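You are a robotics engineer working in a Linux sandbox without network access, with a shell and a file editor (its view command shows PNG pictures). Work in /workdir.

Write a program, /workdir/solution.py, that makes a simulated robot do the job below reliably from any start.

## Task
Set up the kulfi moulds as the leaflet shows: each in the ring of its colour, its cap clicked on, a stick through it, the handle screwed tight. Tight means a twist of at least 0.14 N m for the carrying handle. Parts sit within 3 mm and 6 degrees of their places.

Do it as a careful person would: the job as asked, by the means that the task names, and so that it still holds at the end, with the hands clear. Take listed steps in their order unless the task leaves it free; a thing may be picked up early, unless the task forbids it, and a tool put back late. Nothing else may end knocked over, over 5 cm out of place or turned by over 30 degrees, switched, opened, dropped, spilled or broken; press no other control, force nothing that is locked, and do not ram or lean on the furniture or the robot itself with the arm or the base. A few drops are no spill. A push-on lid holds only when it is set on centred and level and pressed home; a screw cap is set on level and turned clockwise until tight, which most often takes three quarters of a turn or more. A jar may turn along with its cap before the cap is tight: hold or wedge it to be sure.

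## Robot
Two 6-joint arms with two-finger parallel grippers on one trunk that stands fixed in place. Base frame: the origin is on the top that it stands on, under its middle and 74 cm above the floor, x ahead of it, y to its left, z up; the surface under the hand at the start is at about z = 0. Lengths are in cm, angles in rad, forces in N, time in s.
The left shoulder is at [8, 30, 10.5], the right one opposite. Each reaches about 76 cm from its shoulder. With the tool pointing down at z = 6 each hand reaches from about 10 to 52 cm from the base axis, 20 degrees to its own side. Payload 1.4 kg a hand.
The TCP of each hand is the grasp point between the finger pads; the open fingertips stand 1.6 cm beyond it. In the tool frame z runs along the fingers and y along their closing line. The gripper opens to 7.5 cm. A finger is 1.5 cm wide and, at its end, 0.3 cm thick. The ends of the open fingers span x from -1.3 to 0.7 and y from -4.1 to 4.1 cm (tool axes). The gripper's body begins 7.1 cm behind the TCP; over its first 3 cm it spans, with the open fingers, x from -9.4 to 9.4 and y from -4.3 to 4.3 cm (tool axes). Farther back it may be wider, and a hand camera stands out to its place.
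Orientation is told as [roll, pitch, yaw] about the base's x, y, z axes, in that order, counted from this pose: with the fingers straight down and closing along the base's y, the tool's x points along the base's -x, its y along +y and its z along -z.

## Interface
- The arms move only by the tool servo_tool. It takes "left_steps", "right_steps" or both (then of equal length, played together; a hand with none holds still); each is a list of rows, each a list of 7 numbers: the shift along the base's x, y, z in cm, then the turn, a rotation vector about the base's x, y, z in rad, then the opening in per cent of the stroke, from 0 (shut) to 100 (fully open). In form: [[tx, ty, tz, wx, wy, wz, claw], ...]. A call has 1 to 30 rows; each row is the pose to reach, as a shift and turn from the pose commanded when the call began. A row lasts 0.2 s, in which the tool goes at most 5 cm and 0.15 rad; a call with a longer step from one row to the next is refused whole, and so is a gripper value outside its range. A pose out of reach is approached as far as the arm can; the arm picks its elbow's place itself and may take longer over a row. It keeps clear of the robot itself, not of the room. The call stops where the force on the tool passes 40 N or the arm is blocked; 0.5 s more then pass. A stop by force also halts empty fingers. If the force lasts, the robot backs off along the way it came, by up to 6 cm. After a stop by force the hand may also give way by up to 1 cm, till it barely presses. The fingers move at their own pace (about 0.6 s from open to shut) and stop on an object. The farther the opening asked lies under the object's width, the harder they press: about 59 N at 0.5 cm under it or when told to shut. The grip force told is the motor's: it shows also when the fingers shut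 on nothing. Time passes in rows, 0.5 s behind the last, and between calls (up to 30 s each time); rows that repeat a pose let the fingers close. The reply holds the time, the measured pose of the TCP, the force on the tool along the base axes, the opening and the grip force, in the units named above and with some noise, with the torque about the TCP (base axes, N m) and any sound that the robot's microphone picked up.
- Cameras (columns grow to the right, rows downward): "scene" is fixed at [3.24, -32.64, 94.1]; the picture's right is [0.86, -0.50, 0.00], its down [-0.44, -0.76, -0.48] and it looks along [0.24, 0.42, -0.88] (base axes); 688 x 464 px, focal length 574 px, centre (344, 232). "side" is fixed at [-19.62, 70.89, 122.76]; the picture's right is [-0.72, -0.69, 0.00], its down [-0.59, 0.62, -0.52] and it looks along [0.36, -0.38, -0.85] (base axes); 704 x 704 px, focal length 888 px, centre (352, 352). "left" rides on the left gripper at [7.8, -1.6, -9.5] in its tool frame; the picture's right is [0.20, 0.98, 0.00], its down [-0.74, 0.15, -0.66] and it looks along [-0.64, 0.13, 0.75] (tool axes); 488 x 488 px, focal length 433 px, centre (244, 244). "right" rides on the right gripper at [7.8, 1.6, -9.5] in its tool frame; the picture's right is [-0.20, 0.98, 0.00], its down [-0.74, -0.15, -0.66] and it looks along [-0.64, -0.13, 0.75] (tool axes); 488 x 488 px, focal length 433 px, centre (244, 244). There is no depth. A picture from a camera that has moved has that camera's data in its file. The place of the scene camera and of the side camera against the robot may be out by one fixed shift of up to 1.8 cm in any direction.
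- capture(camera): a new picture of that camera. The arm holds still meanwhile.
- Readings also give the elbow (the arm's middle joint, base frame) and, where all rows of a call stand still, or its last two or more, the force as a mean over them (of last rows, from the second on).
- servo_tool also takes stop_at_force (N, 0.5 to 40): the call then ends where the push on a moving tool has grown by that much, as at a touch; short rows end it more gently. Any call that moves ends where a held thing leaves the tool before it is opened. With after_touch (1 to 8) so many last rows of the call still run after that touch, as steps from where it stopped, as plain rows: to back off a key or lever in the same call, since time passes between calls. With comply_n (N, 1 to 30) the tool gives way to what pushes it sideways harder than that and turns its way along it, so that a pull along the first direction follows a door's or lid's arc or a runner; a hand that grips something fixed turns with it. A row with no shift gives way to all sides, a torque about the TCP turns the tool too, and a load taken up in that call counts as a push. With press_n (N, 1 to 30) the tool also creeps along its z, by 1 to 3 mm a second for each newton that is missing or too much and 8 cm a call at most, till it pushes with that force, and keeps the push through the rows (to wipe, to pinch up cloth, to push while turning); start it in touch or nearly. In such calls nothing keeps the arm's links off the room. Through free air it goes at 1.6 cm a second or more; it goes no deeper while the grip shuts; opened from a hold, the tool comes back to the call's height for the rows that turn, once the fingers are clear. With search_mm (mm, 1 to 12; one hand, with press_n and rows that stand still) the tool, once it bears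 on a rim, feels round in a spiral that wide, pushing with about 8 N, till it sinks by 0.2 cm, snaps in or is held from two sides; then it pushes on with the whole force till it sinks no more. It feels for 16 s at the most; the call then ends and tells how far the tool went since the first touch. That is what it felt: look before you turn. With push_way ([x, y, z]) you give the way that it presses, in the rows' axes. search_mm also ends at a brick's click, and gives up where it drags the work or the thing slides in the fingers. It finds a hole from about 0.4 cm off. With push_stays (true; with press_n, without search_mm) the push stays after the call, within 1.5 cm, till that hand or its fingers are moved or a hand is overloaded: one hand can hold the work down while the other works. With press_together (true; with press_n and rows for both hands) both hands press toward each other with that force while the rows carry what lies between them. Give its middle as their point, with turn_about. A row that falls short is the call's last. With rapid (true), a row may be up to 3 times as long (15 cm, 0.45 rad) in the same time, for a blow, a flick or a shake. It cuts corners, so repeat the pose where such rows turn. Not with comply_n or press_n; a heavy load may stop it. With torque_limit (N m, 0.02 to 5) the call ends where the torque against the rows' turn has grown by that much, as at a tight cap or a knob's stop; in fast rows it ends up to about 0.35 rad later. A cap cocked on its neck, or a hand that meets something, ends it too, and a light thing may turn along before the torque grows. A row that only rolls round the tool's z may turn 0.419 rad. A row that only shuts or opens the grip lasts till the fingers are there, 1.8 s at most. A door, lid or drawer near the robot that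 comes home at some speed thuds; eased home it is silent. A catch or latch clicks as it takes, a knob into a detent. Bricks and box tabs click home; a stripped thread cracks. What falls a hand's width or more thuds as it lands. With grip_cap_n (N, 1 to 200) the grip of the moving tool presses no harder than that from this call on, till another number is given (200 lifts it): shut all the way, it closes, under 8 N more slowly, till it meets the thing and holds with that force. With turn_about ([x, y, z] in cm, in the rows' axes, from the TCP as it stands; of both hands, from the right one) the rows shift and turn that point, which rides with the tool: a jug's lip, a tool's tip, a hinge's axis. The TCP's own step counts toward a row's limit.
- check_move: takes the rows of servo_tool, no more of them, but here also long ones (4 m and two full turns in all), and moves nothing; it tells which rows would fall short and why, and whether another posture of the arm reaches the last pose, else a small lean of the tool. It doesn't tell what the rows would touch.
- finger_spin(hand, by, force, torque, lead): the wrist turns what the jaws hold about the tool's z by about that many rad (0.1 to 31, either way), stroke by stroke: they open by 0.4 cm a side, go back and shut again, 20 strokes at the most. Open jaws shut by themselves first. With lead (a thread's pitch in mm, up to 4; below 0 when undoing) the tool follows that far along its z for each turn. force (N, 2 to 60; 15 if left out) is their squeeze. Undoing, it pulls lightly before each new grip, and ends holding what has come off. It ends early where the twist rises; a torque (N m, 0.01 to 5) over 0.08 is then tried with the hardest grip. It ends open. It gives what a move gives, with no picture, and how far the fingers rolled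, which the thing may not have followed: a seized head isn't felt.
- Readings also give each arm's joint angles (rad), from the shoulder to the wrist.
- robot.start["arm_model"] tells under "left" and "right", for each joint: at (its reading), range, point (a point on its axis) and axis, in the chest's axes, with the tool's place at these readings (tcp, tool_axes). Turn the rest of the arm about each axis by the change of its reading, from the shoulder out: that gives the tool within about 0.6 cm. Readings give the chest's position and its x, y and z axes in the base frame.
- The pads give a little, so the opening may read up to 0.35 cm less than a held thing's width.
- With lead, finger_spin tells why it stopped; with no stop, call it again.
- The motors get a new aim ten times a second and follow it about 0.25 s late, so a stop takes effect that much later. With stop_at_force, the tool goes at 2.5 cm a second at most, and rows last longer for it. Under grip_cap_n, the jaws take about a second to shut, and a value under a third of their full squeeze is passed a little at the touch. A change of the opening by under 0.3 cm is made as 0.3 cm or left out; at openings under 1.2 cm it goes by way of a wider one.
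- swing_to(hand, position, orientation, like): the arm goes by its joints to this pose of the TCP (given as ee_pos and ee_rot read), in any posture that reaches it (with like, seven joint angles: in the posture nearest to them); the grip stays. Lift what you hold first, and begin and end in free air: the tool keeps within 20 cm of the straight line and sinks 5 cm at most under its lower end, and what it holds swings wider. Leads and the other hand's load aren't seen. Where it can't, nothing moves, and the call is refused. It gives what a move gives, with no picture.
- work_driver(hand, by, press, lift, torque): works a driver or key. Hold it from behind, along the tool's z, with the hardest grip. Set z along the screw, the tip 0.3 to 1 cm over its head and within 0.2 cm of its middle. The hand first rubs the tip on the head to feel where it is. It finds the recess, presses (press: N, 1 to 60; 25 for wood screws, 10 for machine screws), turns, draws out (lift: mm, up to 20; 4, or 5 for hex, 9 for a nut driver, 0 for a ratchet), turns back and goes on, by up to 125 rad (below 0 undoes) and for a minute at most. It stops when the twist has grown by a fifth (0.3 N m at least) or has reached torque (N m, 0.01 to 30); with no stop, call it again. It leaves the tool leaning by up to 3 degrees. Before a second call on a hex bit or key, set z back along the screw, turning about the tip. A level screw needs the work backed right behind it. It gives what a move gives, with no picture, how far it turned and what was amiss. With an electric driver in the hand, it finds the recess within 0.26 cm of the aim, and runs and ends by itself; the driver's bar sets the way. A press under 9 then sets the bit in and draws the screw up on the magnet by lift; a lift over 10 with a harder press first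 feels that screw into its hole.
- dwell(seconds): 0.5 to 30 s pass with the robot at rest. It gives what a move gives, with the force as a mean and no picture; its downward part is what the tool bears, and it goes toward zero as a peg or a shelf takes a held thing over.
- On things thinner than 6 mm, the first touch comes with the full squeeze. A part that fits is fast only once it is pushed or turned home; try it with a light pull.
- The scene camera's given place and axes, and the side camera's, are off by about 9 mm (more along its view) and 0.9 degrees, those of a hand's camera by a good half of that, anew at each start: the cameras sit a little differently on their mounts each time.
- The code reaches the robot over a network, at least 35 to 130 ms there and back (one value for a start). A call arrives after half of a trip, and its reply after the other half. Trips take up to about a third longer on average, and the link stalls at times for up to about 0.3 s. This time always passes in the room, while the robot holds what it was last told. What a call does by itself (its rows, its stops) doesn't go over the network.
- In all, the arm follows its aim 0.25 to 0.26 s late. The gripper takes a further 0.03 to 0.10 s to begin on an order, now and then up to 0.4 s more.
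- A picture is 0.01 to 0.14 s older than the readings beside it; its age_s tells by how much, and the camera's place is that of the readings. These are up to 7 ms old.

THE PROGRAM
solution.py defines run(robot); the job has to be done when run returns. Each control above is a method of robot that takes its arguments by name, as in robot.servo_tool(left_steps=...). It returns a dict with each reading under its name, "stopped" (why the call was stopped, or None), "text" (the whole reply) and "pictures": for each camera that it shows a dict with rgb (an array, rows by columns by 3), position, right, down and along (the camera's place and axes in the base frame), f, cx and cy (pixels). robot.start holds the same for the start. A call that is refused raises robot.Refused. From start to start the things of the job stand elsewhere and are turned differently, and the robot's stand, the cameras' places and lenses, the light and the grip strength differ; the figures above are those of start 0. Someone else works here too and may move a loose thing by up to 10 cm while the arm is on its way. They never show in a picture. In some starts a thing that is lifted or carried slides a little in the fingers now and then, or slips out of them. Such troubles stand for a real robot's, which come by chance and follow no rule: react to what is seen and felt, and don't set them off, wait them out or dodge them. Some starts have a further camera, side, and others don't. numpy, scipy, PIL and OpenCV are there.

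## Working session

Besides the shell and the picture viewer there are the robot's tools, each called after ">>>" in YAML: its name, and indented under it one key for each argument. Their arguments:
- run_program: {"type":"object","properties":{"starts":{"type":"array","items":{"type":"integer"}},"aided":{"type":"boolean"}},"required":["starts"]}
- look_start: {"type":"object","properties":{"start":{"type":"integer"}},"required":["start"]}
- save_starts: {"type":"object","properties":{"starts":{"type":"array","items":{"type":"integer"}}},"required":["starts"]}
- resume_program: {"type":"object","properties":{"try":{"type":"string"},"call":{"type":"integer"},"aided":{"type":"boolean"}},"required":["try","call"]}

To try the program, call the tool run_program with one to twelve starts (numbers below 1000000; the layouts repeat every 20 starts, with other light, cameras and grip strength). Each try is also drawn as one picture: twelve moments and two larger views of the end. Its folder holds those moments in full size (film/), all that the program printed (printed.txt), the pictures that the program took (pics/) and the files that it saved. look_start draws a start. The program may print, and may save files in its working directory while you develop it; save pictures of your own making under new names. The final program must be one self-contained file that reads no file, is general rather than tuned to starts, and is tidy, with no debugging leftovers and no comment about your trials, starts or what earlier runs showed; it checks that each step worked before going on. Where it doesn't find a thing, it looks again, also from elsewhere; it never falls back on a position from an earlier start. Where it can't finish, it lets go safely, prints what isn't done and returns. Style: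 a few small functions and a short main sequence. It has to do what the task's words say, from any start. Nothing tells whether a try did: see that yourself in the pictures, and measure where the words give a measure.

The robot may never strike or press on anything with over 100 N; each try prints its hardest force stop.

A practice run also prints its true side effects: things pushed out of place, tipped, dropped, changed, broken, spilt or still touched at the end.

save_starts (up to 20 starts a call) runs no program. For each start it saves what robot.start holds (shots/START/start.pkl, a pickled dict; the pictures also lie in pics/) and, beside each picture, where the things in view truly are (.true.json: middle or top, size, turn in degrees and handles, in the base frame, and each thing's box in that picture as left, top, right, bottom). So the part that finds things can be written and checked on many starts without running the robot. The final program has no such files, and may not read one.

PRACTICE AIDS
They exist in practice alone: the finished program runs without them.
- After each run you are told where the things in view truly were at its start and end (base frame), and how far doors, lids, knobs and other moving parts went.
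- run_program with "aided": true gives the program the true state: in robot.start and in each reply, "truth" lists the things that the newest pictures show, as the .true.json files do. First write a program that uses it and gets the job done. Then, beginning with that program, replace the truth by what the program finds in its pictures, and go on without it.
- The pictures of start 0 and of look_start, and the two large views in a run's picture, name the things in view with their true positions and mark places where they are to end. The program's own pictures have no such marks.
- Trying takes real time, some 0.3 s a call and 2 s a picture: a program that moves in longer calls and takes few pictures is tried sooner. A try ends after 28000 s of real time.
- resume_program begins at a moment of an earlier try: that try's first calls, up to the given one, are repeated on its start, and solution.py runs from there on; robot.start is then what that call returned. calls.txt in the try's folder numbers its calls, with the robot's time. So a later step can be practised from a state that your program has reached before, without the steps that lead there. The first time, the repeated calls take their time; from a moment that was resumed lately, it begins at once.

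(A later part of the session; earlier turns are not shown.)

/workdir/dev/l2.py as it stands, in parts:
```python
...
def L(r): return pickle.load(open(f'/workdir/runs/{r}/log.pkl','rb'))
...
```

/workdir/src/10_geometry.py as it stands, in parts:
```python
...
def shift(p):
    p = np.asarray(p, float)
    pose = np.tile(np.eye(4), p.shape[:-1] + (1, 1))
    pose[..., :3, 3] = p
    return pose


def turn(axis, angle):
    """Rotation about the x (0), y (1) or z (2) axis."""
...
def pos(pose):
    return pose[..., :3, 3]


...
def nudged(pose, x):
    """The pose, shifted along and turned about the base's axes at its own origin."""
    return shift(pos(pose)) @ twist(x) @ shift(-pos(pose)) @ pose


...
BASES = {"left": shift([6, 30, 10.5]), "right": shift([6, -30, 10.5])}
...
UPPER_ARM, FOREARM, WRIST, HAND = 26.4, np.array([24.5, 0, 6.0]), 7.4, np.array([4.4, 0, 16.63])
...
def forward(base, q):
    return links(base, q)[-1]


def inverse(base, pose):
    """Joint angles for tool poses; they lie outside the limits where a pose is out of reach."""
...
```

```bash
cd /workdir && cat > dev/t_62.py <<'E'
exec(open('/workdir/dev/off.py').read())
def Q(o,s):
    P=shift(o[s+'_ee_pos']);P[:3,:3]=Rotation.from_euler('xyz',o[s+'_ee_rot']).as_matrix();return inverse(BASES[s],P@turn(1,np.pi))
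lg=L('032_start62');n,k,o=lg['calls'][845];print(o['text'][:700]);q0=Q(lg['calls'][844][2],'left');P0=forward(BASES['left'],q0)
for r in k['left_steps']:
    P=nudged(P0,r[:6]);print(inverse(BASES['left'],P),pos(P@shift(-HAND)-BASES['left']))
for run in('032_start72','032_start54'):
    ev_=open(f'/workdir/runs/{run}/events.txt').read().split('\n')
    for i,l in enumerate(ev_):
        if 'no clear way' in l: print(run,'\n'.join(x[:130] for x in ev_[i-5:i+3]),'\n')
E
python3 dev/t_62.py; grep -n "def joint_room" -A12 src/10_geometry.py
```

```text
time_s: 1391.6
left_ee_pos: [18.38, 20.72, 45.9]
left_ee_rot: [-1.206, -0.459, 1.012]
left_force: [-0.3, -0.2, 2.3]
left_wrist_torque: [0.04, 0.03, -0.01]
left_grip_width: 1.9
left_finger_force: 0.0
left_joint angles: [0.4, -0.661, 0.0, 1.185, 1.372, 1.58, 1.087]
left_elbow: [-7.09, 35.5, 31.29]
left hand out of reach, approached as far as the arm can: row 27 (row 27: the arm can't take that pose from this posture; short by 2.9 cm and 0.105 rad)
right_ee_pos: [26.02, 9.57, 22.14]
right_ee_rot: [0.03, -0.45, 1.337]
right_force: [-1.8, -3.4, -3.3]
right_wrist_torque: [0.14, -0.08, 0.05]
right_grip_width: 0.5
right_finger_force: 33.2
right_joint angles: [1.073, 0.597, 0.0, 0.653, 1.461, 1.429, 
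[ 1.36  0.01  0.95  1.41  0.01 -0.02] [ 5.08 23.4  40.16]
[ 1.33 -0.    0.95  1.41  0.02 -0.04] [ 5.65 22.8  40.41]
[ 1.29 -0.02  0.95  1.41  0.02 -0.07] [ 6.34 22.   40.73]
[ 1.24 -0.04  0.98  1.38  0.02 -0.1 ] [ 7.37 21.52 40.5 ]
[ 1.18 -0.06  0.98  1.38  0.02 -0.14] [ 8.34 20.07 41.01]
[ 1.1  -0.09  0.98  1.38  0.03 -0.19] [ 9.34 18.24 41.6 ]
[ 1.   -0.13  0.98  1.38  0.03 -0.26] [10.21 15.97 42.26]
[ 0.89 -0.17  0.98  1.38  0.04 -0.32] [10.79 13.38 42.94]
[ 0.77 -0.22  0.98  1.37  0.05 -0.4 ] [10.91 10.57 43.6 ]
[ 0.64 -0.27  0.98  1.37  0.06 -0.48] [10.46  7.75 44.21]
[ 0.5  -0.32  0.99  1.37  0.07 -0.56] [ 9.42  5.15 44.72]
[ 0.36 -0.37  0.99  1.37  0.08 -0.63] [ 7.9   2.97 45.11]
[ 0.22 -0.42  0.99  1.36  0.1  -0.71] [ 6.05  1.35 45.37]
[ 0.07 -0.47  0.99  1.36  0.13 -0.78] [ 4.09  0.3  45.5 ]
[-0.1  -0.51  0.99  1.36  0.2  -0.85] [ 2.17 -0.22 45.55]
[-0.57 -0.53  0.97  1.41  0.57 -1.  ] [ 0.51 -0.33 45.5 ]
[-2.94 -0.27  1.06  3.72  0.25  2.3 ] [-0.91 -0.18 45.44]
[ 3.1  -0.25  1.08  3.72  0.07  2.23] [-1.99  0.09 45.33]
[ 3.   -0.24  1.09  3.71  0.03  2.19] [-2.83  0.4  45.25]
[ 2.94 -0.23  1.09  3.71  0.    2.17] [-3.45  0.69 45.17]
[ 2.9  -0.22  1.1   3.71 -0.01  2.15] [-3.89  0.94 45.09]
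[ 2.87 -0.21  1.1   3.7  -0.02  2.14] [-4.28  1.18 45.03]
[ 2.85 -0.23  1.12  3.69 -0.02  2.13] [-3.69  1.09 44.81]
[ 2.83 -0.26  1.14  3.66 -0.02  2.11] [-2.96  0.96 44.44]
[ 2.81 -0.3   1.18  3.61 -0.    2.09] [-1.81  0.62 43.82]
[-2.95 -0.36  1.22  3.52  0.55  2.25] [-0.3  -0.06 42.82]
[-0.74 -0.67  1.29  1.35  0.27 -1.21] [ 1.33 -1.22 41.34]
[-0.8  -0.67  1.4   1.34  0.25 -1.25] [ 2.74 -2.85 39.37]
[-0.92 -0.68  1.53  1.33  0.26 -1.3 ] [ 3.63 -4.75 37.04]
[-1.04 -0.68  1.64  1.33  0.29 -1.35] [ 3.89 -6.57 34.6 ]
032_start72 c668 p133 t1112 dipped [-0.05 -0.02  9.88] [ 0.  -0.3  0.7]
c669 p133 t1114 enter [-0.08 -0.02  8.67] [0.9 0.  0.7]
c670 p133 t1115 stick [0.08 0.   7.64] [ 2.3 -0.3  2.2]
c673 p133 t1119 .let_go
c673 p133 t1119 MOVE 21 call 673 blue stick right 1.9 False 0.1
c673 p133 t1119 FAILED no clear way for the arm
c673 p133 t1119 MOVE 22 call 673 blue stick left 2.8 False 0.1
c677 p134 t1134 fit STICK_IN_HOLDER wood f0.99 s0.85 n78 [0.1  0.24 0.19] [ 0.8  0.6 -0. ] 

032_start54 c554 p106 t952 press [-0.18 -0.23  8.3 ] [ 0.5 -0.5 14.8]
c555 p106 t953 ## None ['heard: snap']
c555 p106 t953 press [-0.26 -0.31  8.05] [ 0.3 -2.6 19.2]
c558 p106 t958 .let_go
c558 p106 t958 MOVE 17 call 558 white cap left 4.5 False 0.1
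c560 p106 t968 FAILED no clear way for the arm
c560 p106 t968 MOVE 18 call 560 white cap right 4.8 False 0.1
c563 p107 t978 fit CAP white f0.98 s0.85 n125 [ 0.28 -0.08  0.03] [ 0.   0.2 -0. ] 

153:def joint_room(q):
154-    return np.minimum(q - LOWER, UPPER - q).min(-1)
```

```bash
cd /workdir && ls src dev && wc -l src/* && cat src/10_geometry.py src/20_arm.py
```

```text
dev:
base0.py
base1.py
c10.py
c2.py
c3.py
c4.py
c5.py
c6.py
c7.py
c8.py
c9.py
c9b.py
cal.pkl
cal1.py
calls.py
col1.py
col2.py
col3.py
cover.py
cover2.py
d1.py
d2.py
dry.py
dryall.sh
dyn.py
e1.py
e2.py
e3.py
e4.py
e5.py
e6.py
e7.py
e8.py
ed.py
ev.sh
f3.py
f4.py
f5.py
f6.py
fake.py
fing.py
fing2.py
g1.py
g2.py
g3.py
g4.py
h1.py
h2.py
h3.py
h4.py
h5.py
h6.py
k1.py
kin0.py
l2.py
lag.py
lib.py
lm.py
mont.py
off.py
p1.py
qs.py
r1.py
s1.py
slack.py
slack2.py
slack3.py
stiff.py
t1.py
t2.py
t3.py
t_43.py
t_62.py
t_aim.py
t_blk.py
t_blk2.py
t_body.py
t_cal58.py
t_dw.py
t_handle.py
t_hem.py
t_hem2.py
t_jam.py
t_mem.py
t_mend.py
t_noway.py
t_np.py
t_np2.py
t_np3.py
t_or.py
t_plan.py
t_probe.py
t_probe2.py
t_probe3.py
t_put.py
t_route.py
t_seat.py
t_self.py
t_self2.py
t_self3.py
t_st2.py
t_st3.py
t_stand.py
t_stand2.py
t_stick.py
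t_survey.py
t_watch.py
t_white.py
t_x.py
top.py
vis0.py
vis1.py
vm.py
w1.py
w2.py
w3.py
w4.py
w5.py
w_probe.py
xp.py
xq.py
zoom.py

src:
10_geometry.py
20_arm.py
30_room.py
40_vision.py
45_eyes.py
50_things.py
60_scene.py
70_plan.py
80_look.py
85_job.py
90_main.py
   154 src/10_geometry.py
   157 src/20_arm.py
   116 src/30_room.py
   254 src/40_vision.py
    79 src/45_eyes.py
   128 src/50_things.py
   282 src/60_scene.py
   142 src/70_plan.py
   256 src/80_look.py
   512 src/85_job.py
    19 src/90_main.py
  2099 total
"""Sets up the kulfi moulds: moulds into their rings, caps on, sticks in, handle screwed tight.

Lengths are in cm and angles in rad. A pose is a 4 x 4 matrix in the base frame.
"""
import copy
from collections import Counter
from contextlib import suppress
from functools import cached_property

import cv2
import numpy as np
from scipy.spatial.transform import Rotation

UP = np.array([0.0, 0.0, 1.0])
DEG = np.pi / 180


# ---------------------------------------------------------------- geometry

def unit(v):
    return v / np.maximum(np.linalg.norm(v, axis=-1, keepdims=True), 1e-12)


def grid(*axes):
    return np.stack(np.meshgrid(*axes, indexing="ij"), -1).reshape(-1, len(axes))


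def shift(p):
    p = np.asarray(p, float)
    pose = np.tile(np.eye(4), p.shape[:-1] + (1, 1))
    pose[..., :3, 3] = p
    return pose


def turn(axis, angle):
    """Rotation about the x (0), y (1) or z (2) axis."""
    angle = np.asarray(angle, float)
    i, j = (axis + 1) % 3, (axis + 2) % 3
    pose = np.tile(np.eye(4), angle.shape + (1, 1))
    pose[..., i, i] = pose[..., j, j] = np.cos(angle)
    pose[..., j, i], pose[..., i, j] = np.sin(angle), -np.sin(angle)
    return pose


def twist(x):
    """The pose that a shift and a rotation vector make."""
    pose = np.eye(4)
    pose[:3, :3], pose[:3, 3] = cv2.Rodrigues(np.array(x[3:6], float))[0], x[:3]
    return pose


def rotvec(pose):
    return Rotation.from_matrix(pose[..., :3, :3].reshape(-1, 3, 3)).as_rotvec().reshape(pose.shape[:-2] + (3,))


def pos(pose):
    return pose[..., :3, 3]


def apply(pose, points):
    return points @ np.swapaxes(pose[..., :3, :3], -1, -2) + pos(pose)[..., None, :]


def inv(pose):
    return np.linalg.inv(pose)


def nudged(pose, x):
    """The pose, shifted along and turned about the base's axes at its own origin."""
    return shift(pos(pose)) @ twist(x) @ shift(-pos(pose)) @ pose


def difference(a, b):
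    """The shift and turn from pose b to pose a."""
    return np.concatenate([pos(a) - pos(b), rotvec(a @ inv(b))], -1)


def standing(p, axis=UP):
    """The pose at p whose z points along axis."""
    normal = np.cross(UP, axis)
    return twist([*p, *(unit(normal + [1e-9, 0, 0]) * np.arctan2(np.linalg.norm(normal), axis[2]))])


def level(pose):
    """The pose on the table top that has the same place and heading."""
    return shift(pos(pose) * [1, 1, 0]) @ turn(2, np.arctan2(pose[1, 0], pose[0, 0]))


def hand_pose(heading, tilt):
    """Tool axes with the camera behind the fingers, which point down and by tilt along the heading."""
    return turn(2, heading) @ turn(1, np.pi - np.asarray(tilt))


def between(a, b, shares):
    """Poses on the straight line from a to b."""
    w = rotvec(b @ inv(a))
    poses = np.array([twist([0, 0, 0, *(w * s)]) @ a for s in shares])
    poses[:, :3, 3] = pos(a) + np.outer(shares, pos(b) - pos(a))
    return poses


# ---------------------------------------------------------------- kinematics

BASES = {"left": shift([6, 30, 10.5]), "right": shift([6, -30, 10.5])}
LOWER = np.array([-2.58, -1.53, 0.45, -1.535, -1.535, -2.059])
UPPER = np.array([2.58, 2.059, 3.054, 1.535, 1.535, 2.059])
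UPPER_ARM, FOREARM, WRIST, HAND = 26.4, np.array([24.5, 0, 6.0]), 7.4, np.array([4.4, 0, 16.63])


def links(base, q):
    """Frames of the shoulder, elbow, wrist pitch joint, wrist centre and tool."""
    shoulder = base @ turn(2, q[..., 0]) @ shift([2, 0, 0]) @ turn(1, q[..., 1])
    elbow = shoulder @ shift(UPPER_ARM * UP) @ turn(1, q[..., 2] - np.pi / 2)
    pitch = elbow @ shift(FOREARM) @ turn(1, q[..., 3])
    wrist = pitch @ shift([WRIST, 0, 0])
    tool = wrist @ turn(2, q[..., 4]) @ turn(1, np.pi / 2) @ turn(2, q[..., 5]) @ shift(HAND)
    return shoulder, elbow, pitch, wrist, tool


def forward(base, q):
    return links(base, q)[-1]


def inverse(base, pose):
    """Joint angles for tool poses; they lie outside the limits where a pose is out of reach."""
    pose = inv(base) @ pose
    x, z, w = pose[..., :3, 0], pose[..., :3, 2], pos(pose @ shift(-HAND))
    azimuth = np.arctan2(w[..., 1], w[..., 0])
    out = turn(2, azimuth)[..., :3, 0]
    pitch = np.arctan2(-z[..., 2], (z * out).sum(-1))
    yaw = np.arcsin(np.clip((z * np.cross(UP, out)).sum(-1), -1, 1))
    r = np.hypot(w[..., 0], w[..., 1]) - 2 - WRIST * np.cos(pitch)
    h = w[..., 2] + WRIST * np.sin(pitch)
    d = np.hypot(r, h)
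    lean = np.arctan2(r, h) - np.arccos(np.clip((UPPER_ARM**2 + d**2 - FOREARM @ FOREARM) / (2 * UPPER_ARM * d), -1, 1))
    fore = np.arctan2(UPPER_ARM * np.cos(lean) - h, r - UPPER_ARM * np.sin(lean)) + np.arctan2(FOREARM[2], FOREARM[0])
    back = -np.sin(pitch)[..., None] * out - np.cos(pitch)[..., None] * UP
    roll = np.arctan2((np.cross(back, x) * z).sum(-1), (back * x).sum(-1))
    beyond = (d - UPPER_ARM - np.linalg.norm(FOREARM)).clip(0)
    return np.stack([azimuth, lean, fore - lean + np.pi / 2 - beyond, pitch - fore, yaw, roll], -1)


def droop(q):
    """How far gravity takes the joints beyond their readings, through the play of their gears."""
    fore = q[..., 1] + q[..., 2] - np.pi / 2
    pitch = fore + q[..., 3]
    wrist = np.cos(pitch) * (1.02 + 0.67 * np.cos(q[..., 4]))
    shoulder = 7.36 * np.sin(q[..., 1]) + 4.73 * np.cos(fore - 0.28) + wrist
    side = -0.67 * np.sin(pitch) * np.sin(q[..., 4])
    return np.stack([0 * side, 0.4 * np.tanh(shoulder / 0.4), 0 * side, 0.25 * np.tanh(wrist / 0.15), 0.27 * np.tanh(side / 0.06), 0 * side], -1) * DEG


def joint_room(q):
    return np.minimum(q - LOWER, UPPER - q).min(-1)


# ---------------------------------------------------------------- arms

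FRICTION = np.array([4, 12, 12, 12, 10, 8]) * 1e-3     # how far each joint stops short of its command
STIFFNESS = np.array([80, 80, 80, 10, 10, 10]) * 100   # N cm / rad
WRIST_LEAD = np.array([0, 0, 0, 0.55, 0.55, 0.55])     # rows by which the slower joints are led
SHOULDER, FULL_OPENING = np.eye(6)[1], 7.5


def eased(n):
    shares = np.arange(1, n + 1) / n
    return shares - np.sin(2 * np.pi * shares) / 9


class Failed(Exception):
    """A step did not work."""


class Arm:
    """One arm. Joint angles are as the motors read them; poses are true ones, by the calibrated base and joint offsets."""

    def __init__(self, robot, side):
        self.robot, self.side = robot, side
        self.nominal = self.base = BASES[side]
        self.offset = np.zeros(6)
        self.opening, self.snapped = FULL_OPENING, False
        self.note(robot.start)
        self.aim = self.q

    def note(self, reply):
        side = self.side
        pose = shift(reply[side + "_ee_pos"])
        pose[:3, :3] = Rotation.from_euler("xyz", reply[side + "_ee_rot"]).as_matrix()
        self.q = inverse(self.nominal, pose @ turn(1, np.pi))
        self.width = reply[side + "_grip_width"]
        self.force, self.torque = np.array(reply[side + "_force"]), np.array(reply[side + "_wrist_torque"])
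        self.snapped |= "snap" in reply.get("text", "")
        self.reply = reply

    def links(self, q):
        return links(self.base, q + self.offset + droop(q))

    def forward(self, q):
        return self.links(q)[-1]

    def inverse(self, pose):
        q = inverse(self.base, pose) - self.offset
        return q - droop(q - droop(q))

    @property
    def pose(self):
        return self.forward(self.q)

    def jacobian(self, point):
        """Shift of a point that rides with the tool, and turn of the tool, for each joint."""
        return difference(self.forward(self.q + 1e-5 * np.eye(6)) @ shift(point), self.pose @ shift(point)).T / 1e-5

    def send(self, commands, **options):
        """Plays commanded joint angles as rows, in as many calls as it takes. Tells whether a torque limit ended them."""
        commands = np.clip(commands, np.minimum(LOWER + 0.015 - [0, 0, 0.1, 0, 0, 0], self.aim), np.maximum(UPPER - 0.015, self.aim))
        poses = [forward(self.nominal, self.aim)]
        for pose in forward(self.nominal, commands):
            n = int(max(np.linalg.norm(pos(pose) - pos(poses[-1])) / 4.9, np.linalg.norm(rotvec(pose @ inv(poses[-1]))) / 0.147)) + 1
            poses.extend(between(poses[-1], pose, np.arange(1, n + 1) / n))
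        for first in range(0, len(poses) - 1, 30):
            part = np.array(poses[first + 1:first + 31])
            rows = np.c_[difference(part, poses[first]), np.full(len(part), 100 * self.opening / FULL_OPENING)].tolist()
            try:
                self.note(self.robot.servo_tool(**{self.side + "_steps": rows}, **options))
            except self.robot.Refused as refusal:
                raise Failed(f"a move was refused: {refusal}")
            stop = self.reply["stopped"]
            if stop or "out of reach" in self.reply["text"]:
                self.aim, twisted = self.q, "torque grew" in (stop or "")
                if twisted or not stop and np.linalg.norm(pos(forward(self.nominal, self.q) - poses[-1])) < 2.5:
                    return twisted
                raise Failed(f"the {self.side} arm was stopped: {stop or 'out of reach'}")
            self.aim = inverse(self.nominal, part[-1])
        self.aim = commands[-1]
        return False

    def follow(self, path, rest=1, **options):
        """Moves through joint angles, one set a row, making up for friction and for the slow wrist."""
        path = np.vstack([self.q, np.clip(path, LOWER, UPPER), np.clip(path[-1], LOWER, UPPER)])
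        held, slack, commands = self.q, np.clip(self.aim - self.q, -2.5 * FRICTION, 2.5 * FRICTION), []
        for before, now, after in zip(path, path[1:], path[2:]):
            way, moves = np.sign(now - held), abs(now - held) > 1e-3
            slack = np.where(moves, way * np.maximum(way * slack, FRICTION), slack)
            held = np.where(moves, now, held)
            commands.append(held + slack + WRIST_LEAD * (after - before) / 2 * (len(path) > 3))
        commands += [held + slack] * rest
        return self.send(commands, **options)

    def swing(self, stops):
        """Moves through free air from one set of joint angles to the next."""
        path = []
        for a, b in zip([self.q] + stops, stops):
            poses = self.forward(a + np.outer(np.linspace(0, 1, 9), b - a))
            steps = difference(poses[1:], poses[:-1])
            rows = np.maximum(np.linalg.norm(steps[:, :3], axis=1) / 2.9, np.linalg.norm(steps[:, 3:], axis=1) / 0.085).sum()
            path.extend(a + np.outer(eased(int(max(rows, abs(b - a).max() / 0.12)) + 1), b - a))
        self.follow(np.array(path))
        short = stops[-1] - self.q
        self.aim = self.aim - np.where(abs(short) > 0.03, 1, 0.2) * short

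    def line(self, goal, step=3.0, rest=1):
        """Moves the tool straight to goal, easing in and out; a joint at its limit stays there."""
        way = difference(goal, self.pose)
        n = int(max(np.linalg.norm(way[:3]) / step, np.linalg.norm(way[3:]) / 0.09)) + 1
        path = self.inverse(between(self.pose, goal, eased(n)))
        if joint_room(path).min() < -0.25:
            raise Failed("a straight move leaves the arm's reach")
        self.follow(path, rest)

    def arc(self, goal, point, height):
        """The pose from which the shoulder alone lowers a point that rides with the tool by height, ending at goal."""
        return self.forward(self.inverse(goal).clip(LOWER - 0.2) + SHOULDER * height / self.jacobian(point)[2, 1])

    def dip(self, goal, point):
        """Brings a point to the height at which goal has it. The shoulder does it alone, so that no other joint's friction throws it aside."""
        rise = pos((goal - self.pose) @ shift(point))[2]
        if abs(rise) > 0.12:
            self.follow(self.q + np.outer(eased(int(abs(rise) / 0.25) + 1), SHOULDER * rise / self.jacobian(point)[2, 1]))

    def trim(self, goal, point, within):
        """Brings a point the last millimetres sideways to where goal has it, with the wrist alone."""
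        weights = np.array([1, 1, 0.1, 2, 2, 2])
        for _ in range(4):
            miss = difference(goal @ shift(point), self.pose @ shift(point))
            if np.hypot(*miss[:2]) < within:
                return
            change = np.linalg.lstsq(weights[:, None] * self.jacobian(point)[:, 3:], weights * miss, rcond=None)[0]
            self.follow(np.array([self.q + np.r_[0, 0, 0, change]]))

    def settle(self, goal, point=(0, 0, 0), within=0.08, height=0.25):
        """Brings a point that rides with the tool to where goal has it."""
        for _ in range(4):
            miss = difference(goal @ shift(point), self.pose @ shift(point))
            if np.hypot(*miss[:2]) > 0.6 or abs(miss[2]) > 0.8 or np.linalg.norm(miss[3:]) > 2.5 * DEG:
                self.line(goal, 0.6, rest=0)
            elif abs(miss[2]) > height:
                self.dip(goal, point)
        self.trim(goal, point, within)

    def press(self, force, point=(0, 0, 0), rows=4):
        """Bears down through a point that rides with the tool, by leading the soft joints."""
        bend = self.jacobian(point)[2] * -force / STIFFNESS
        self.send(self.aim + np.outer(np.arange(1, rows + 1) / rows, bend))

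    def relax(self):
        """Stops pressing on whatever the tool bears on."""
        self.send([self.q + np.clip(self.aim - self.q, -FRICTION, FRICTION) / 2])

    def grip(self, opening, force=None):
        self.opening = opening
        self.send([self.aim], **({"grip_cap_n": force} if force else {}))
```

```bash
cd /workdir && cat src/30_room.py src/70_plan.py
```

```text
# ---------------------------------------------------------------- keeping clear

# Balls (x, y, z, radius) that cover the robot. A finger's y counts outward from its pad.
FINGER_BALLS = np.array([
    [0.35, 0.15, 1.3, 0.35], [-0.45, 0.15, 1.2, 0.4], [0.2, 0.3, 0.1, 0.45], [-1.2, 0.3, 0.1, 0.5],
    [0.1, 0.45, -1.4, 0.6], [-2.4, 0.45, -1.3, 0.6], [-0.2, 1.0, -3.1, 1.0], [-1.9, 1.0, -3.1, 1.0], [-3.7, 1.0, -3.3, 1.0],
    [-0.8, 2.0, -5.7, 1.8], [-3.3, 2.0, -5.7, 1.8], [-5.8, 2.0, -6.2, 1.7], [-8.2, 2.0, -6.4, 1.6]])
BODY_BALLS = np.array([
    [-1.3, 2.3, -8.6, 2.2], [-1.3, -2.3, -8.6, 2.2], [-7.5, 2.3, -8.6, 2.2], [-7.5, -2.3, -8.6, 2.2], [-1, 0, -9, 1.9], [-4.4, 0, -9.3, 2.2],
    [-7.7, 0, -8.9, 1.9], [-4.4, 2.4, -8.9, 1.9], [-4.4, -2.4, -8.9, 1.9], [-4.4, 0, -11.5, 3.3], [-4.4, 0, -15.5, 3.3], [1.5, 0.8, -12, 1.3], [5, 1.3, -11.3, 1.3], [8.4, 1.7, -10.3, 2.1]])
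LINK_BALLS = [np.array([[0, 0, 0, 4.2], [0, 0, 5, 4.0], [0, 0, 10, 3.5], [0, 0, 15, 3.5], [0, 0, 20.5, 4.2]]),
              np.array([[0, 0, 0, 5.5], [6, 0, 5, 4.5], [12, 0, 6, 3.5], [18, 0, 6, 3.5]]),
              np.array([[0, 0, 0, 4.5]]), np.array([[0, 0, 3, 3.5], [0, 0, 6.5, 3.3]])]
NO_BALLS = np.zeros((0, 4))


def carried(pose, balls):
    points = apply(pose, balls[:, :3])
    return np.concatenate([points, np.broadcast_to(balls[:, 3:], points.shape[:-1] + (1,))], -1).astype(np.float32)


def hand_balls(side, opening):
    finger = FINGER_BALLS + [0, opening / 2, 0, 0]
    return np.vstack([finger, finger * [1, -1, 1, 1], BODY_BALLS * [1, -1 if side == "left" else 1, 1, 1]])


def corner_gap(a, b):
    return np.where((a > 0) & (b > 0), np.sqrt(a * a + b * b), np.maximum(a, b))


class Solid:
    """A box about its pose, grown sideways by a radius: a cylinder if it has no width. In planning, it counts as no nearer than least."""

    def __init__(self, pose, half, radius=0.0, least=-99.0):
        self.pose, self.half, self.radius, self.least = pose, np.float32(half), radius, least
        self.back = inv(pose).astype(np.float32)

    def gap(self, points):
        x, y, z = abs(self.back[:3, :3] @ points.reshape(-1, 3).T + self.back[:3, 3:]) - self.half[:, None]
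        return corner_gap(corner_gap(x, y) - self.radius, z).reshape(points.shape[:-1])

    @property
    def corners(self):
        box = np.unique(grid(*np.outer(self.half, [-1, 1])), axis=0)
        return apply(self.pose, (box[:, None] + pos(turn(2, np.arange(12) * 30 * DEG) @ shift([self.radius, 0, 0]))).reshape(-1, 3))


def rod(a, b, radius):
    a, b = np.asarray(a, float), np.asarray(b, float)
    return Solid(standing((a + b) / 2, unit(b - a)), (0, 0, np.linalg.norm(b - a) / 2), radius)


POLE = [rod((0, 0, 0), (0, 0, 5), 6), rod((0, 0, 5), (0, 0, 12), 4.5), rod((0, 0, 8), (-12, 0, 45), 4.5)]
MOUNTS = [Solid(base @ shift(-10.5 * UP), (4.6, 11.3, 8)) for base in BASES.values()]


def arm_solids(arm, q):
    """An arm at joint angles q, from its base plate out to its fingers."""
    shoulder, elbow, _, wrist, tool = arm.links(q)
    return [Solid(arm.base @ shift([0, 0, -10.5]), (3.6, 10.3, 0.3)), rod(pos(arm.base) - 10.5 * UP, pos(arm.base) - UP, 4),
            rod(pos(shoulder @ shift(-4 * UP)), pos(elbow), 4.5), Solid(elbow @ shift([0, 0, 2]), (5.5, 5, 7.5)), Solid(elbow @ shift([15, 0, 6]), (14, 4, 4.5)),
            Solid(wrist @ shift([-2, 0, 3]), (7, 4, 7)), Solid(tool @ shift([-4.3, 0, -12]), (5.5, 5, 5.5)),
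            rod(*apply(tool, np.array([[0, 0, -11.5], [10, 0, -10]])), 3.5), Solid(tool @ shift([-4.3, 0, -2.5]), (5.5, 6.5, 4.2))]


class Room:
    """Solids that one arm has to keep clear of."""

    def __init__(self, arm, solids):
        self.arm, self.solids, self.foot = arm, solids, arm_solids(arm, arm.q)[1]

    def gaps(self, q, opening, load=NO_BALLS):
        return np.maximum(self.true_gaps(q, opening, load), [-99] + [solid.least for solid in self.solids])

    def true_gaps(self, q, opening, load):
        """At joint angles q, how far the arm with its load (balls in the tool frame) is from itself and from each solid."""
        frames = self.arm.links(q)
        hand = carried(frames[-1], np.vstack([hand_balls(self.arm.side, opening), load]))
        arm = np.concatenate([carried(frame, balls) for frame, balls in zip(frames, LINK_BALLS)], -2)
        apart = np.linalg.norm(hand[..., None, :3] - arm[..., None, :8, :3], axis=-1) - hand[..., None, 3] - arm[..., None, :8, 3]
        own = np.minimum(apart.min(-1) - 0.5, self.foot.gap(hand[..., :3]) - hand[..., 3]).min(-1)
        balls = np.concatenate([hand, arm[..., 3:, :]], -2)
        points, radii = np.ascontiguousarray(balls[..., :3]), balls[..., 3]
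        return np.stack([own] + [(solid.gap(points) - radii).min(-1) for solid in self.solids], -1)

    def route(self, goal, load, stops, margin=2.5):
        """The shortest clear way through joint space: straight, or by one or two of the stops."""
        def length(a, b):
            return np.linalg.norm((a - b) * [1.6, 1.2, 1.2, 1, 0.8, 0.7], axis=-1)

        def clear(a, b):
            q = a[..., None, :] + np.linspace(0, 1, 24)[1:-1, None] * (b - a)[..., None, :]
            away = np.linalg.norm(pos(arm.forward(q))[..., None, :] - pos(ends), axis=-1)
            needed = np.minimum(margin, (end_gaps + 0.2 * away[..., None]).min(-2))
            return (self.true_gaps(q, opening, load) > needed).all((-1, -2))

        arm, start, opening = self.arm, self.arm.q, max(self.arm.width, self.arm.opening)
        ends, end_gaps = arm.forward(np.array([start, goal])), self.true_gaps(np.array([start, goal]), opening, load)
        end_gaps = np.minimum(0.75 * end_gaps, end_gaps) - 0.15
        if clear(start, goal):
            return [goal]
        raised = [shift([*(back * unit(pos(arm.base) - pos(end))[:2]), up]) @ end @ turn(1, -tilt * DEG)
                  for end in ends for up in (3, 7, 12, 17) for tilt in (-20, 0, 15, 30) for back in (0, 7)]
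        stops = np.vstack([arm.inverse(np.array(raised)), stops[np.argsort(length(stops, start) + length(stops, goal))[:60]]])
        stops = stops[joint_room(stops) > 0.04]
        stops = stops[(self.true_gaps(stops, opening, load) > np.minimum(0.6 * margin, end_gaps.min(0) + 1)).all(-1)]
        first, last = stops[clear(start, stops)], stops[clear(stops, goal)]
        total = length(start, first)[:, None] + length(first[:, None], last) + length(last, goal) + 0.3 * (first[:, None] != last).any(-1)
        i, j = np.unravel_index(np.argsort(total, axis=None)[:400], total.shape)
        for n in range(0, len(i), 20):
            a, b = first[i[n:n + 20]], last[j[n:n + 20]]
            for k in np.flatnonzero(clear(a, b)):
                return [a[k], goal] if (a[k] == b[k]).all() else [a[k], b[k], goal]
        raise Failed("no clear way for the arm")


# ---------------------------------------------------------------- planning grips

SPINS = headings(10)
HOVER = 2.5     # how high over its seat a part waits to be lined up


def squared(pose):
    """The pose of a round thing, spun so that its y axis is level if it leans."""
    x, y, z = pose[:3, 2]
    return pose if z > 0.995 else shift(pos(pose)) @ turn(2, np.arctan2(y, x)) @ turn(1, np.arccos(z))


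def clamped(held):
    """A part's pose in the tool frame once the pads have centred and squared it."""
    point = pos(inv(held)) * UP
    return shift(pos(held @ shift(point)) * [1, 0, 1]) @ turn(1, np.arctan2(held[..., 0, 2], held[..., 2, 2])) @ shift(-point)


def rate(room, tools, offsets, opening, leeway):
    """What it costs to work at each tool pose and at its offsets: tight room, joints near their limits, jaws off level.

    Plans are made with as little leeway as will do, and carried out with some more.
    """
    q = room.arm.inverse(shift(offsets) @ tools)
    slant, spare = abs(tools[..., 2, 1]), joint_room(q).min(0)
    able, costs = (spare > 0.06 - 0.1 * leeway) & (slant < 0.42 + 0.2 * leeway), np.full(spare.shape, np.inf)
    if able.any():
        gaps, (_, _, elbow, _, yaw, roll) = room.gaps(q[:, able], opening).min(0), q[0, able].T
        tight = 0.4 * (2 - gaps).clip(0)**2 + 10 * (0.15 - gaps).clip(0)
        costs[able] = (np.where(gaps.min(-1) > 0.15 - leeway, tight.sum(-1), np.inf) + 5 * slant[able]
                       + 30 * (0.25 - spare[able]).clip(0)**2 + 0.6 * yaw**2 + 0.4 * roll**2 + 45 * (1.05 - elbow).clip(0)**2)
    return costs


def tilt(tools):
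    return np.arccos(-tools[..., 2, 2].clip(-1, 1)) / DEG


def likeness(tools, tool):
    return 1 - np.tanh(3 * np.linalg.norm(rotvec(tools @ inv(tool)), axis=-1))


def rate_takes(room, part, grips, leeway):
    """Tool poses, by grip and spin, to take a part, and their costs."""
    tools = squared(part.pose) @ SPINS @ grips[:, None]
    way = part.approach(tools)
    costs = rate(room, tools, np.array([0 * way, way / 2, way, 0 * way + part.lift * UP]), part.opening, leeway)
    costs += sum(3 * likeness(tools, tool)**0.3 for tool in part.failed_tools)
    return tools, costs + (0.04 * abs(tilt(grips) - part.best_tilt) + 6 * abs(grips[:, 2, 1]))[:, None]


def rate_puts(room, part, grips, goal, depth, leeway):
    """Tool poses, by grip and spin, to put a part at goal from by depth higher up, and their costs."""
    tools = squared(goal) @ SPINS @ grips[:, None]
    return tools, rate(room, tools, np.outer([0, 0.5, 1], (depth + HOVER) * UP)[:, None, None], part.widths[1] + 1.3, leeway)


def awkwardness(job, hand, part):
    """What speaks against a hand for taking a part home: its failed goes there, and too little room for the other hand to watch."""
    own, other = (np.linalg.norm(pos(job.scene.home(part.ring, 10) - arm.base)) for arm in (hand, job.other(hand)))
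    return 3 * job.setbacks[hand, type(part), part.ring] + part.thin * (max(28 - other, 0) + 0.15 * (min(own, 35) - 27))


class Move:
    """The cheapest way for one of some hands to take a part to a goal: its home, or a place on the table."""

    def __init__(self, job, hands, part, goal=None, leeway=0, under_way=False):
        self.part, self.goal, self.leeway, self.cost, grips = part, goal, leeway, np.inf, part.grips(goal)
        for hand in hands:
            room = job.room(hand)
            room.solids += job.scene.stacks(part) if goal is None else []
            tools, takes = rate_takes(room, part, grips, leeway)
            takes += (0.7 * (tilt(grips) - part.most_tilt).clip(0)[:, None] if goal is None else 0) - 2 * under_way * likeness(tools, hand.pose)
            able = np.flatnonzero(takes.min(1) < np.inf)
            if len(able):
                _, puts = rate_puts(job.room(hand, part), part, inv(clamped(inv(grips[able]))), *self.ending(job.scene), leeway)
                if part is job.scene.handle and goal is None:
                    puts = np.max([np.roll(puts, k, 1) for k in range(-3, 4)], 0)     # it takes room to turn
                costs = takes[able].min(1) + puts.min(1) + (awkwardness(job, hand, part) if goal is None else 0)
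                if costs.min() < self.cost:
                    grip = able[costs.argmin()]
                    self.cost, self.hand, self.tool = costs.min(), hand, tools[grip, takes[grip].argmin()]

    def ending(self, scene):
        """Where the part is let go, and how deep it goes in to get there."""
        part = self.part
        return (scene.home(part.ring, part.seat), part.entry - part.seat) if self.goal is None else (self.goal, 1.0)


def hemmed_in(job, part):
    """Whether the filled stand would leave no good way to take a part."""
    rooms = [Room(hand, job.room(hand).solids + job.scene.stacks(part)) for hand in job.hands]
    return part.pose is not None and min(rate_takes(room, part, part.grips(None), 0)[1].min() for room in rooms) > 9


def staging_places(job, part, count=10):
    """Free places on the table that suit both the hand nearest to a part and the one nearest to its home."""
    spots, room = job.scene.free_spots(part)
    costs = 0.5 * (9 - room).clip(0) + np.where(room < 4.5, np.inf, 0)
    for end in (part.middle, pos(job.scene.home(part.ring, 0))):
        base = min((pos(hand.base) for hand in job.hands), key=lambda p: np.linalg.norm(p - end))
        costs += (np.linalg.norm(pos(spots) - base, axis=1) - 33)**2 / 60 + np.linalg.norm(pos(spots) - end, axis=1) / 25
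    while count and costs.min() < np.inf:
        spot, count = spots[costs.argmin()], count - 1
        costs[np.linalg.norm(pos(spots) - pos(spot), axis=1) < 5] = np.inf
        yield spot


def placed(part, pose, ring=None):
    """A stand-in for a part that lies elsewhere or is meant for another ring."""
    part = copy.copy(part)
    part.pose, part.ring = pose, part.ring if ring is None else ring
    return part


def options(job, parts, leeway):
    """Moves that take one of the parts home, or else to where it can be taken home from, each with what it costs in all."""
    def plan(part, goal=None):
        return Move(job, job.hands, part, goal, leeway)

    found = [(move.cost - 6, move) for move in map(plan, parts)]
    for part in parts if min(cost for cost, _ in found) > 3 and not parts[0].done else []:
        spots = list(staging_places(job, part))
        moves = [plan(part, spot) for spot in spots if not part.thin]
        found += [(move.cost / 2 + plan(placed(part, move.goal)).cost, move) for move in moves if move.cost < np.inf]
        if (part.lying or part.thin) and min(cost for cost, _ in found) > 15:
            for spot, move in ((spot, plan(part, lying)) for spot in spots[:3] for lying in job.scene.lying_at(spot, part.shape)):
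                if move.cost < np.inf:
                    turned = placed(part, move.goal)
                    found.append((5 + move.cost / 2 + min(plan(turned).cost, np.inf if part.thin else plan(turned, spot).cost), move))
    return found


def next_move(job, parts):
    """The best move for any of the parts, or None."""
    for leeway in (0, 0.3, 0.6, 1.0):
        cost, move = min(options(job, parts, leeway), key=lambda option: option[0])
        if cost < np.inf:
            return move
    return None
```

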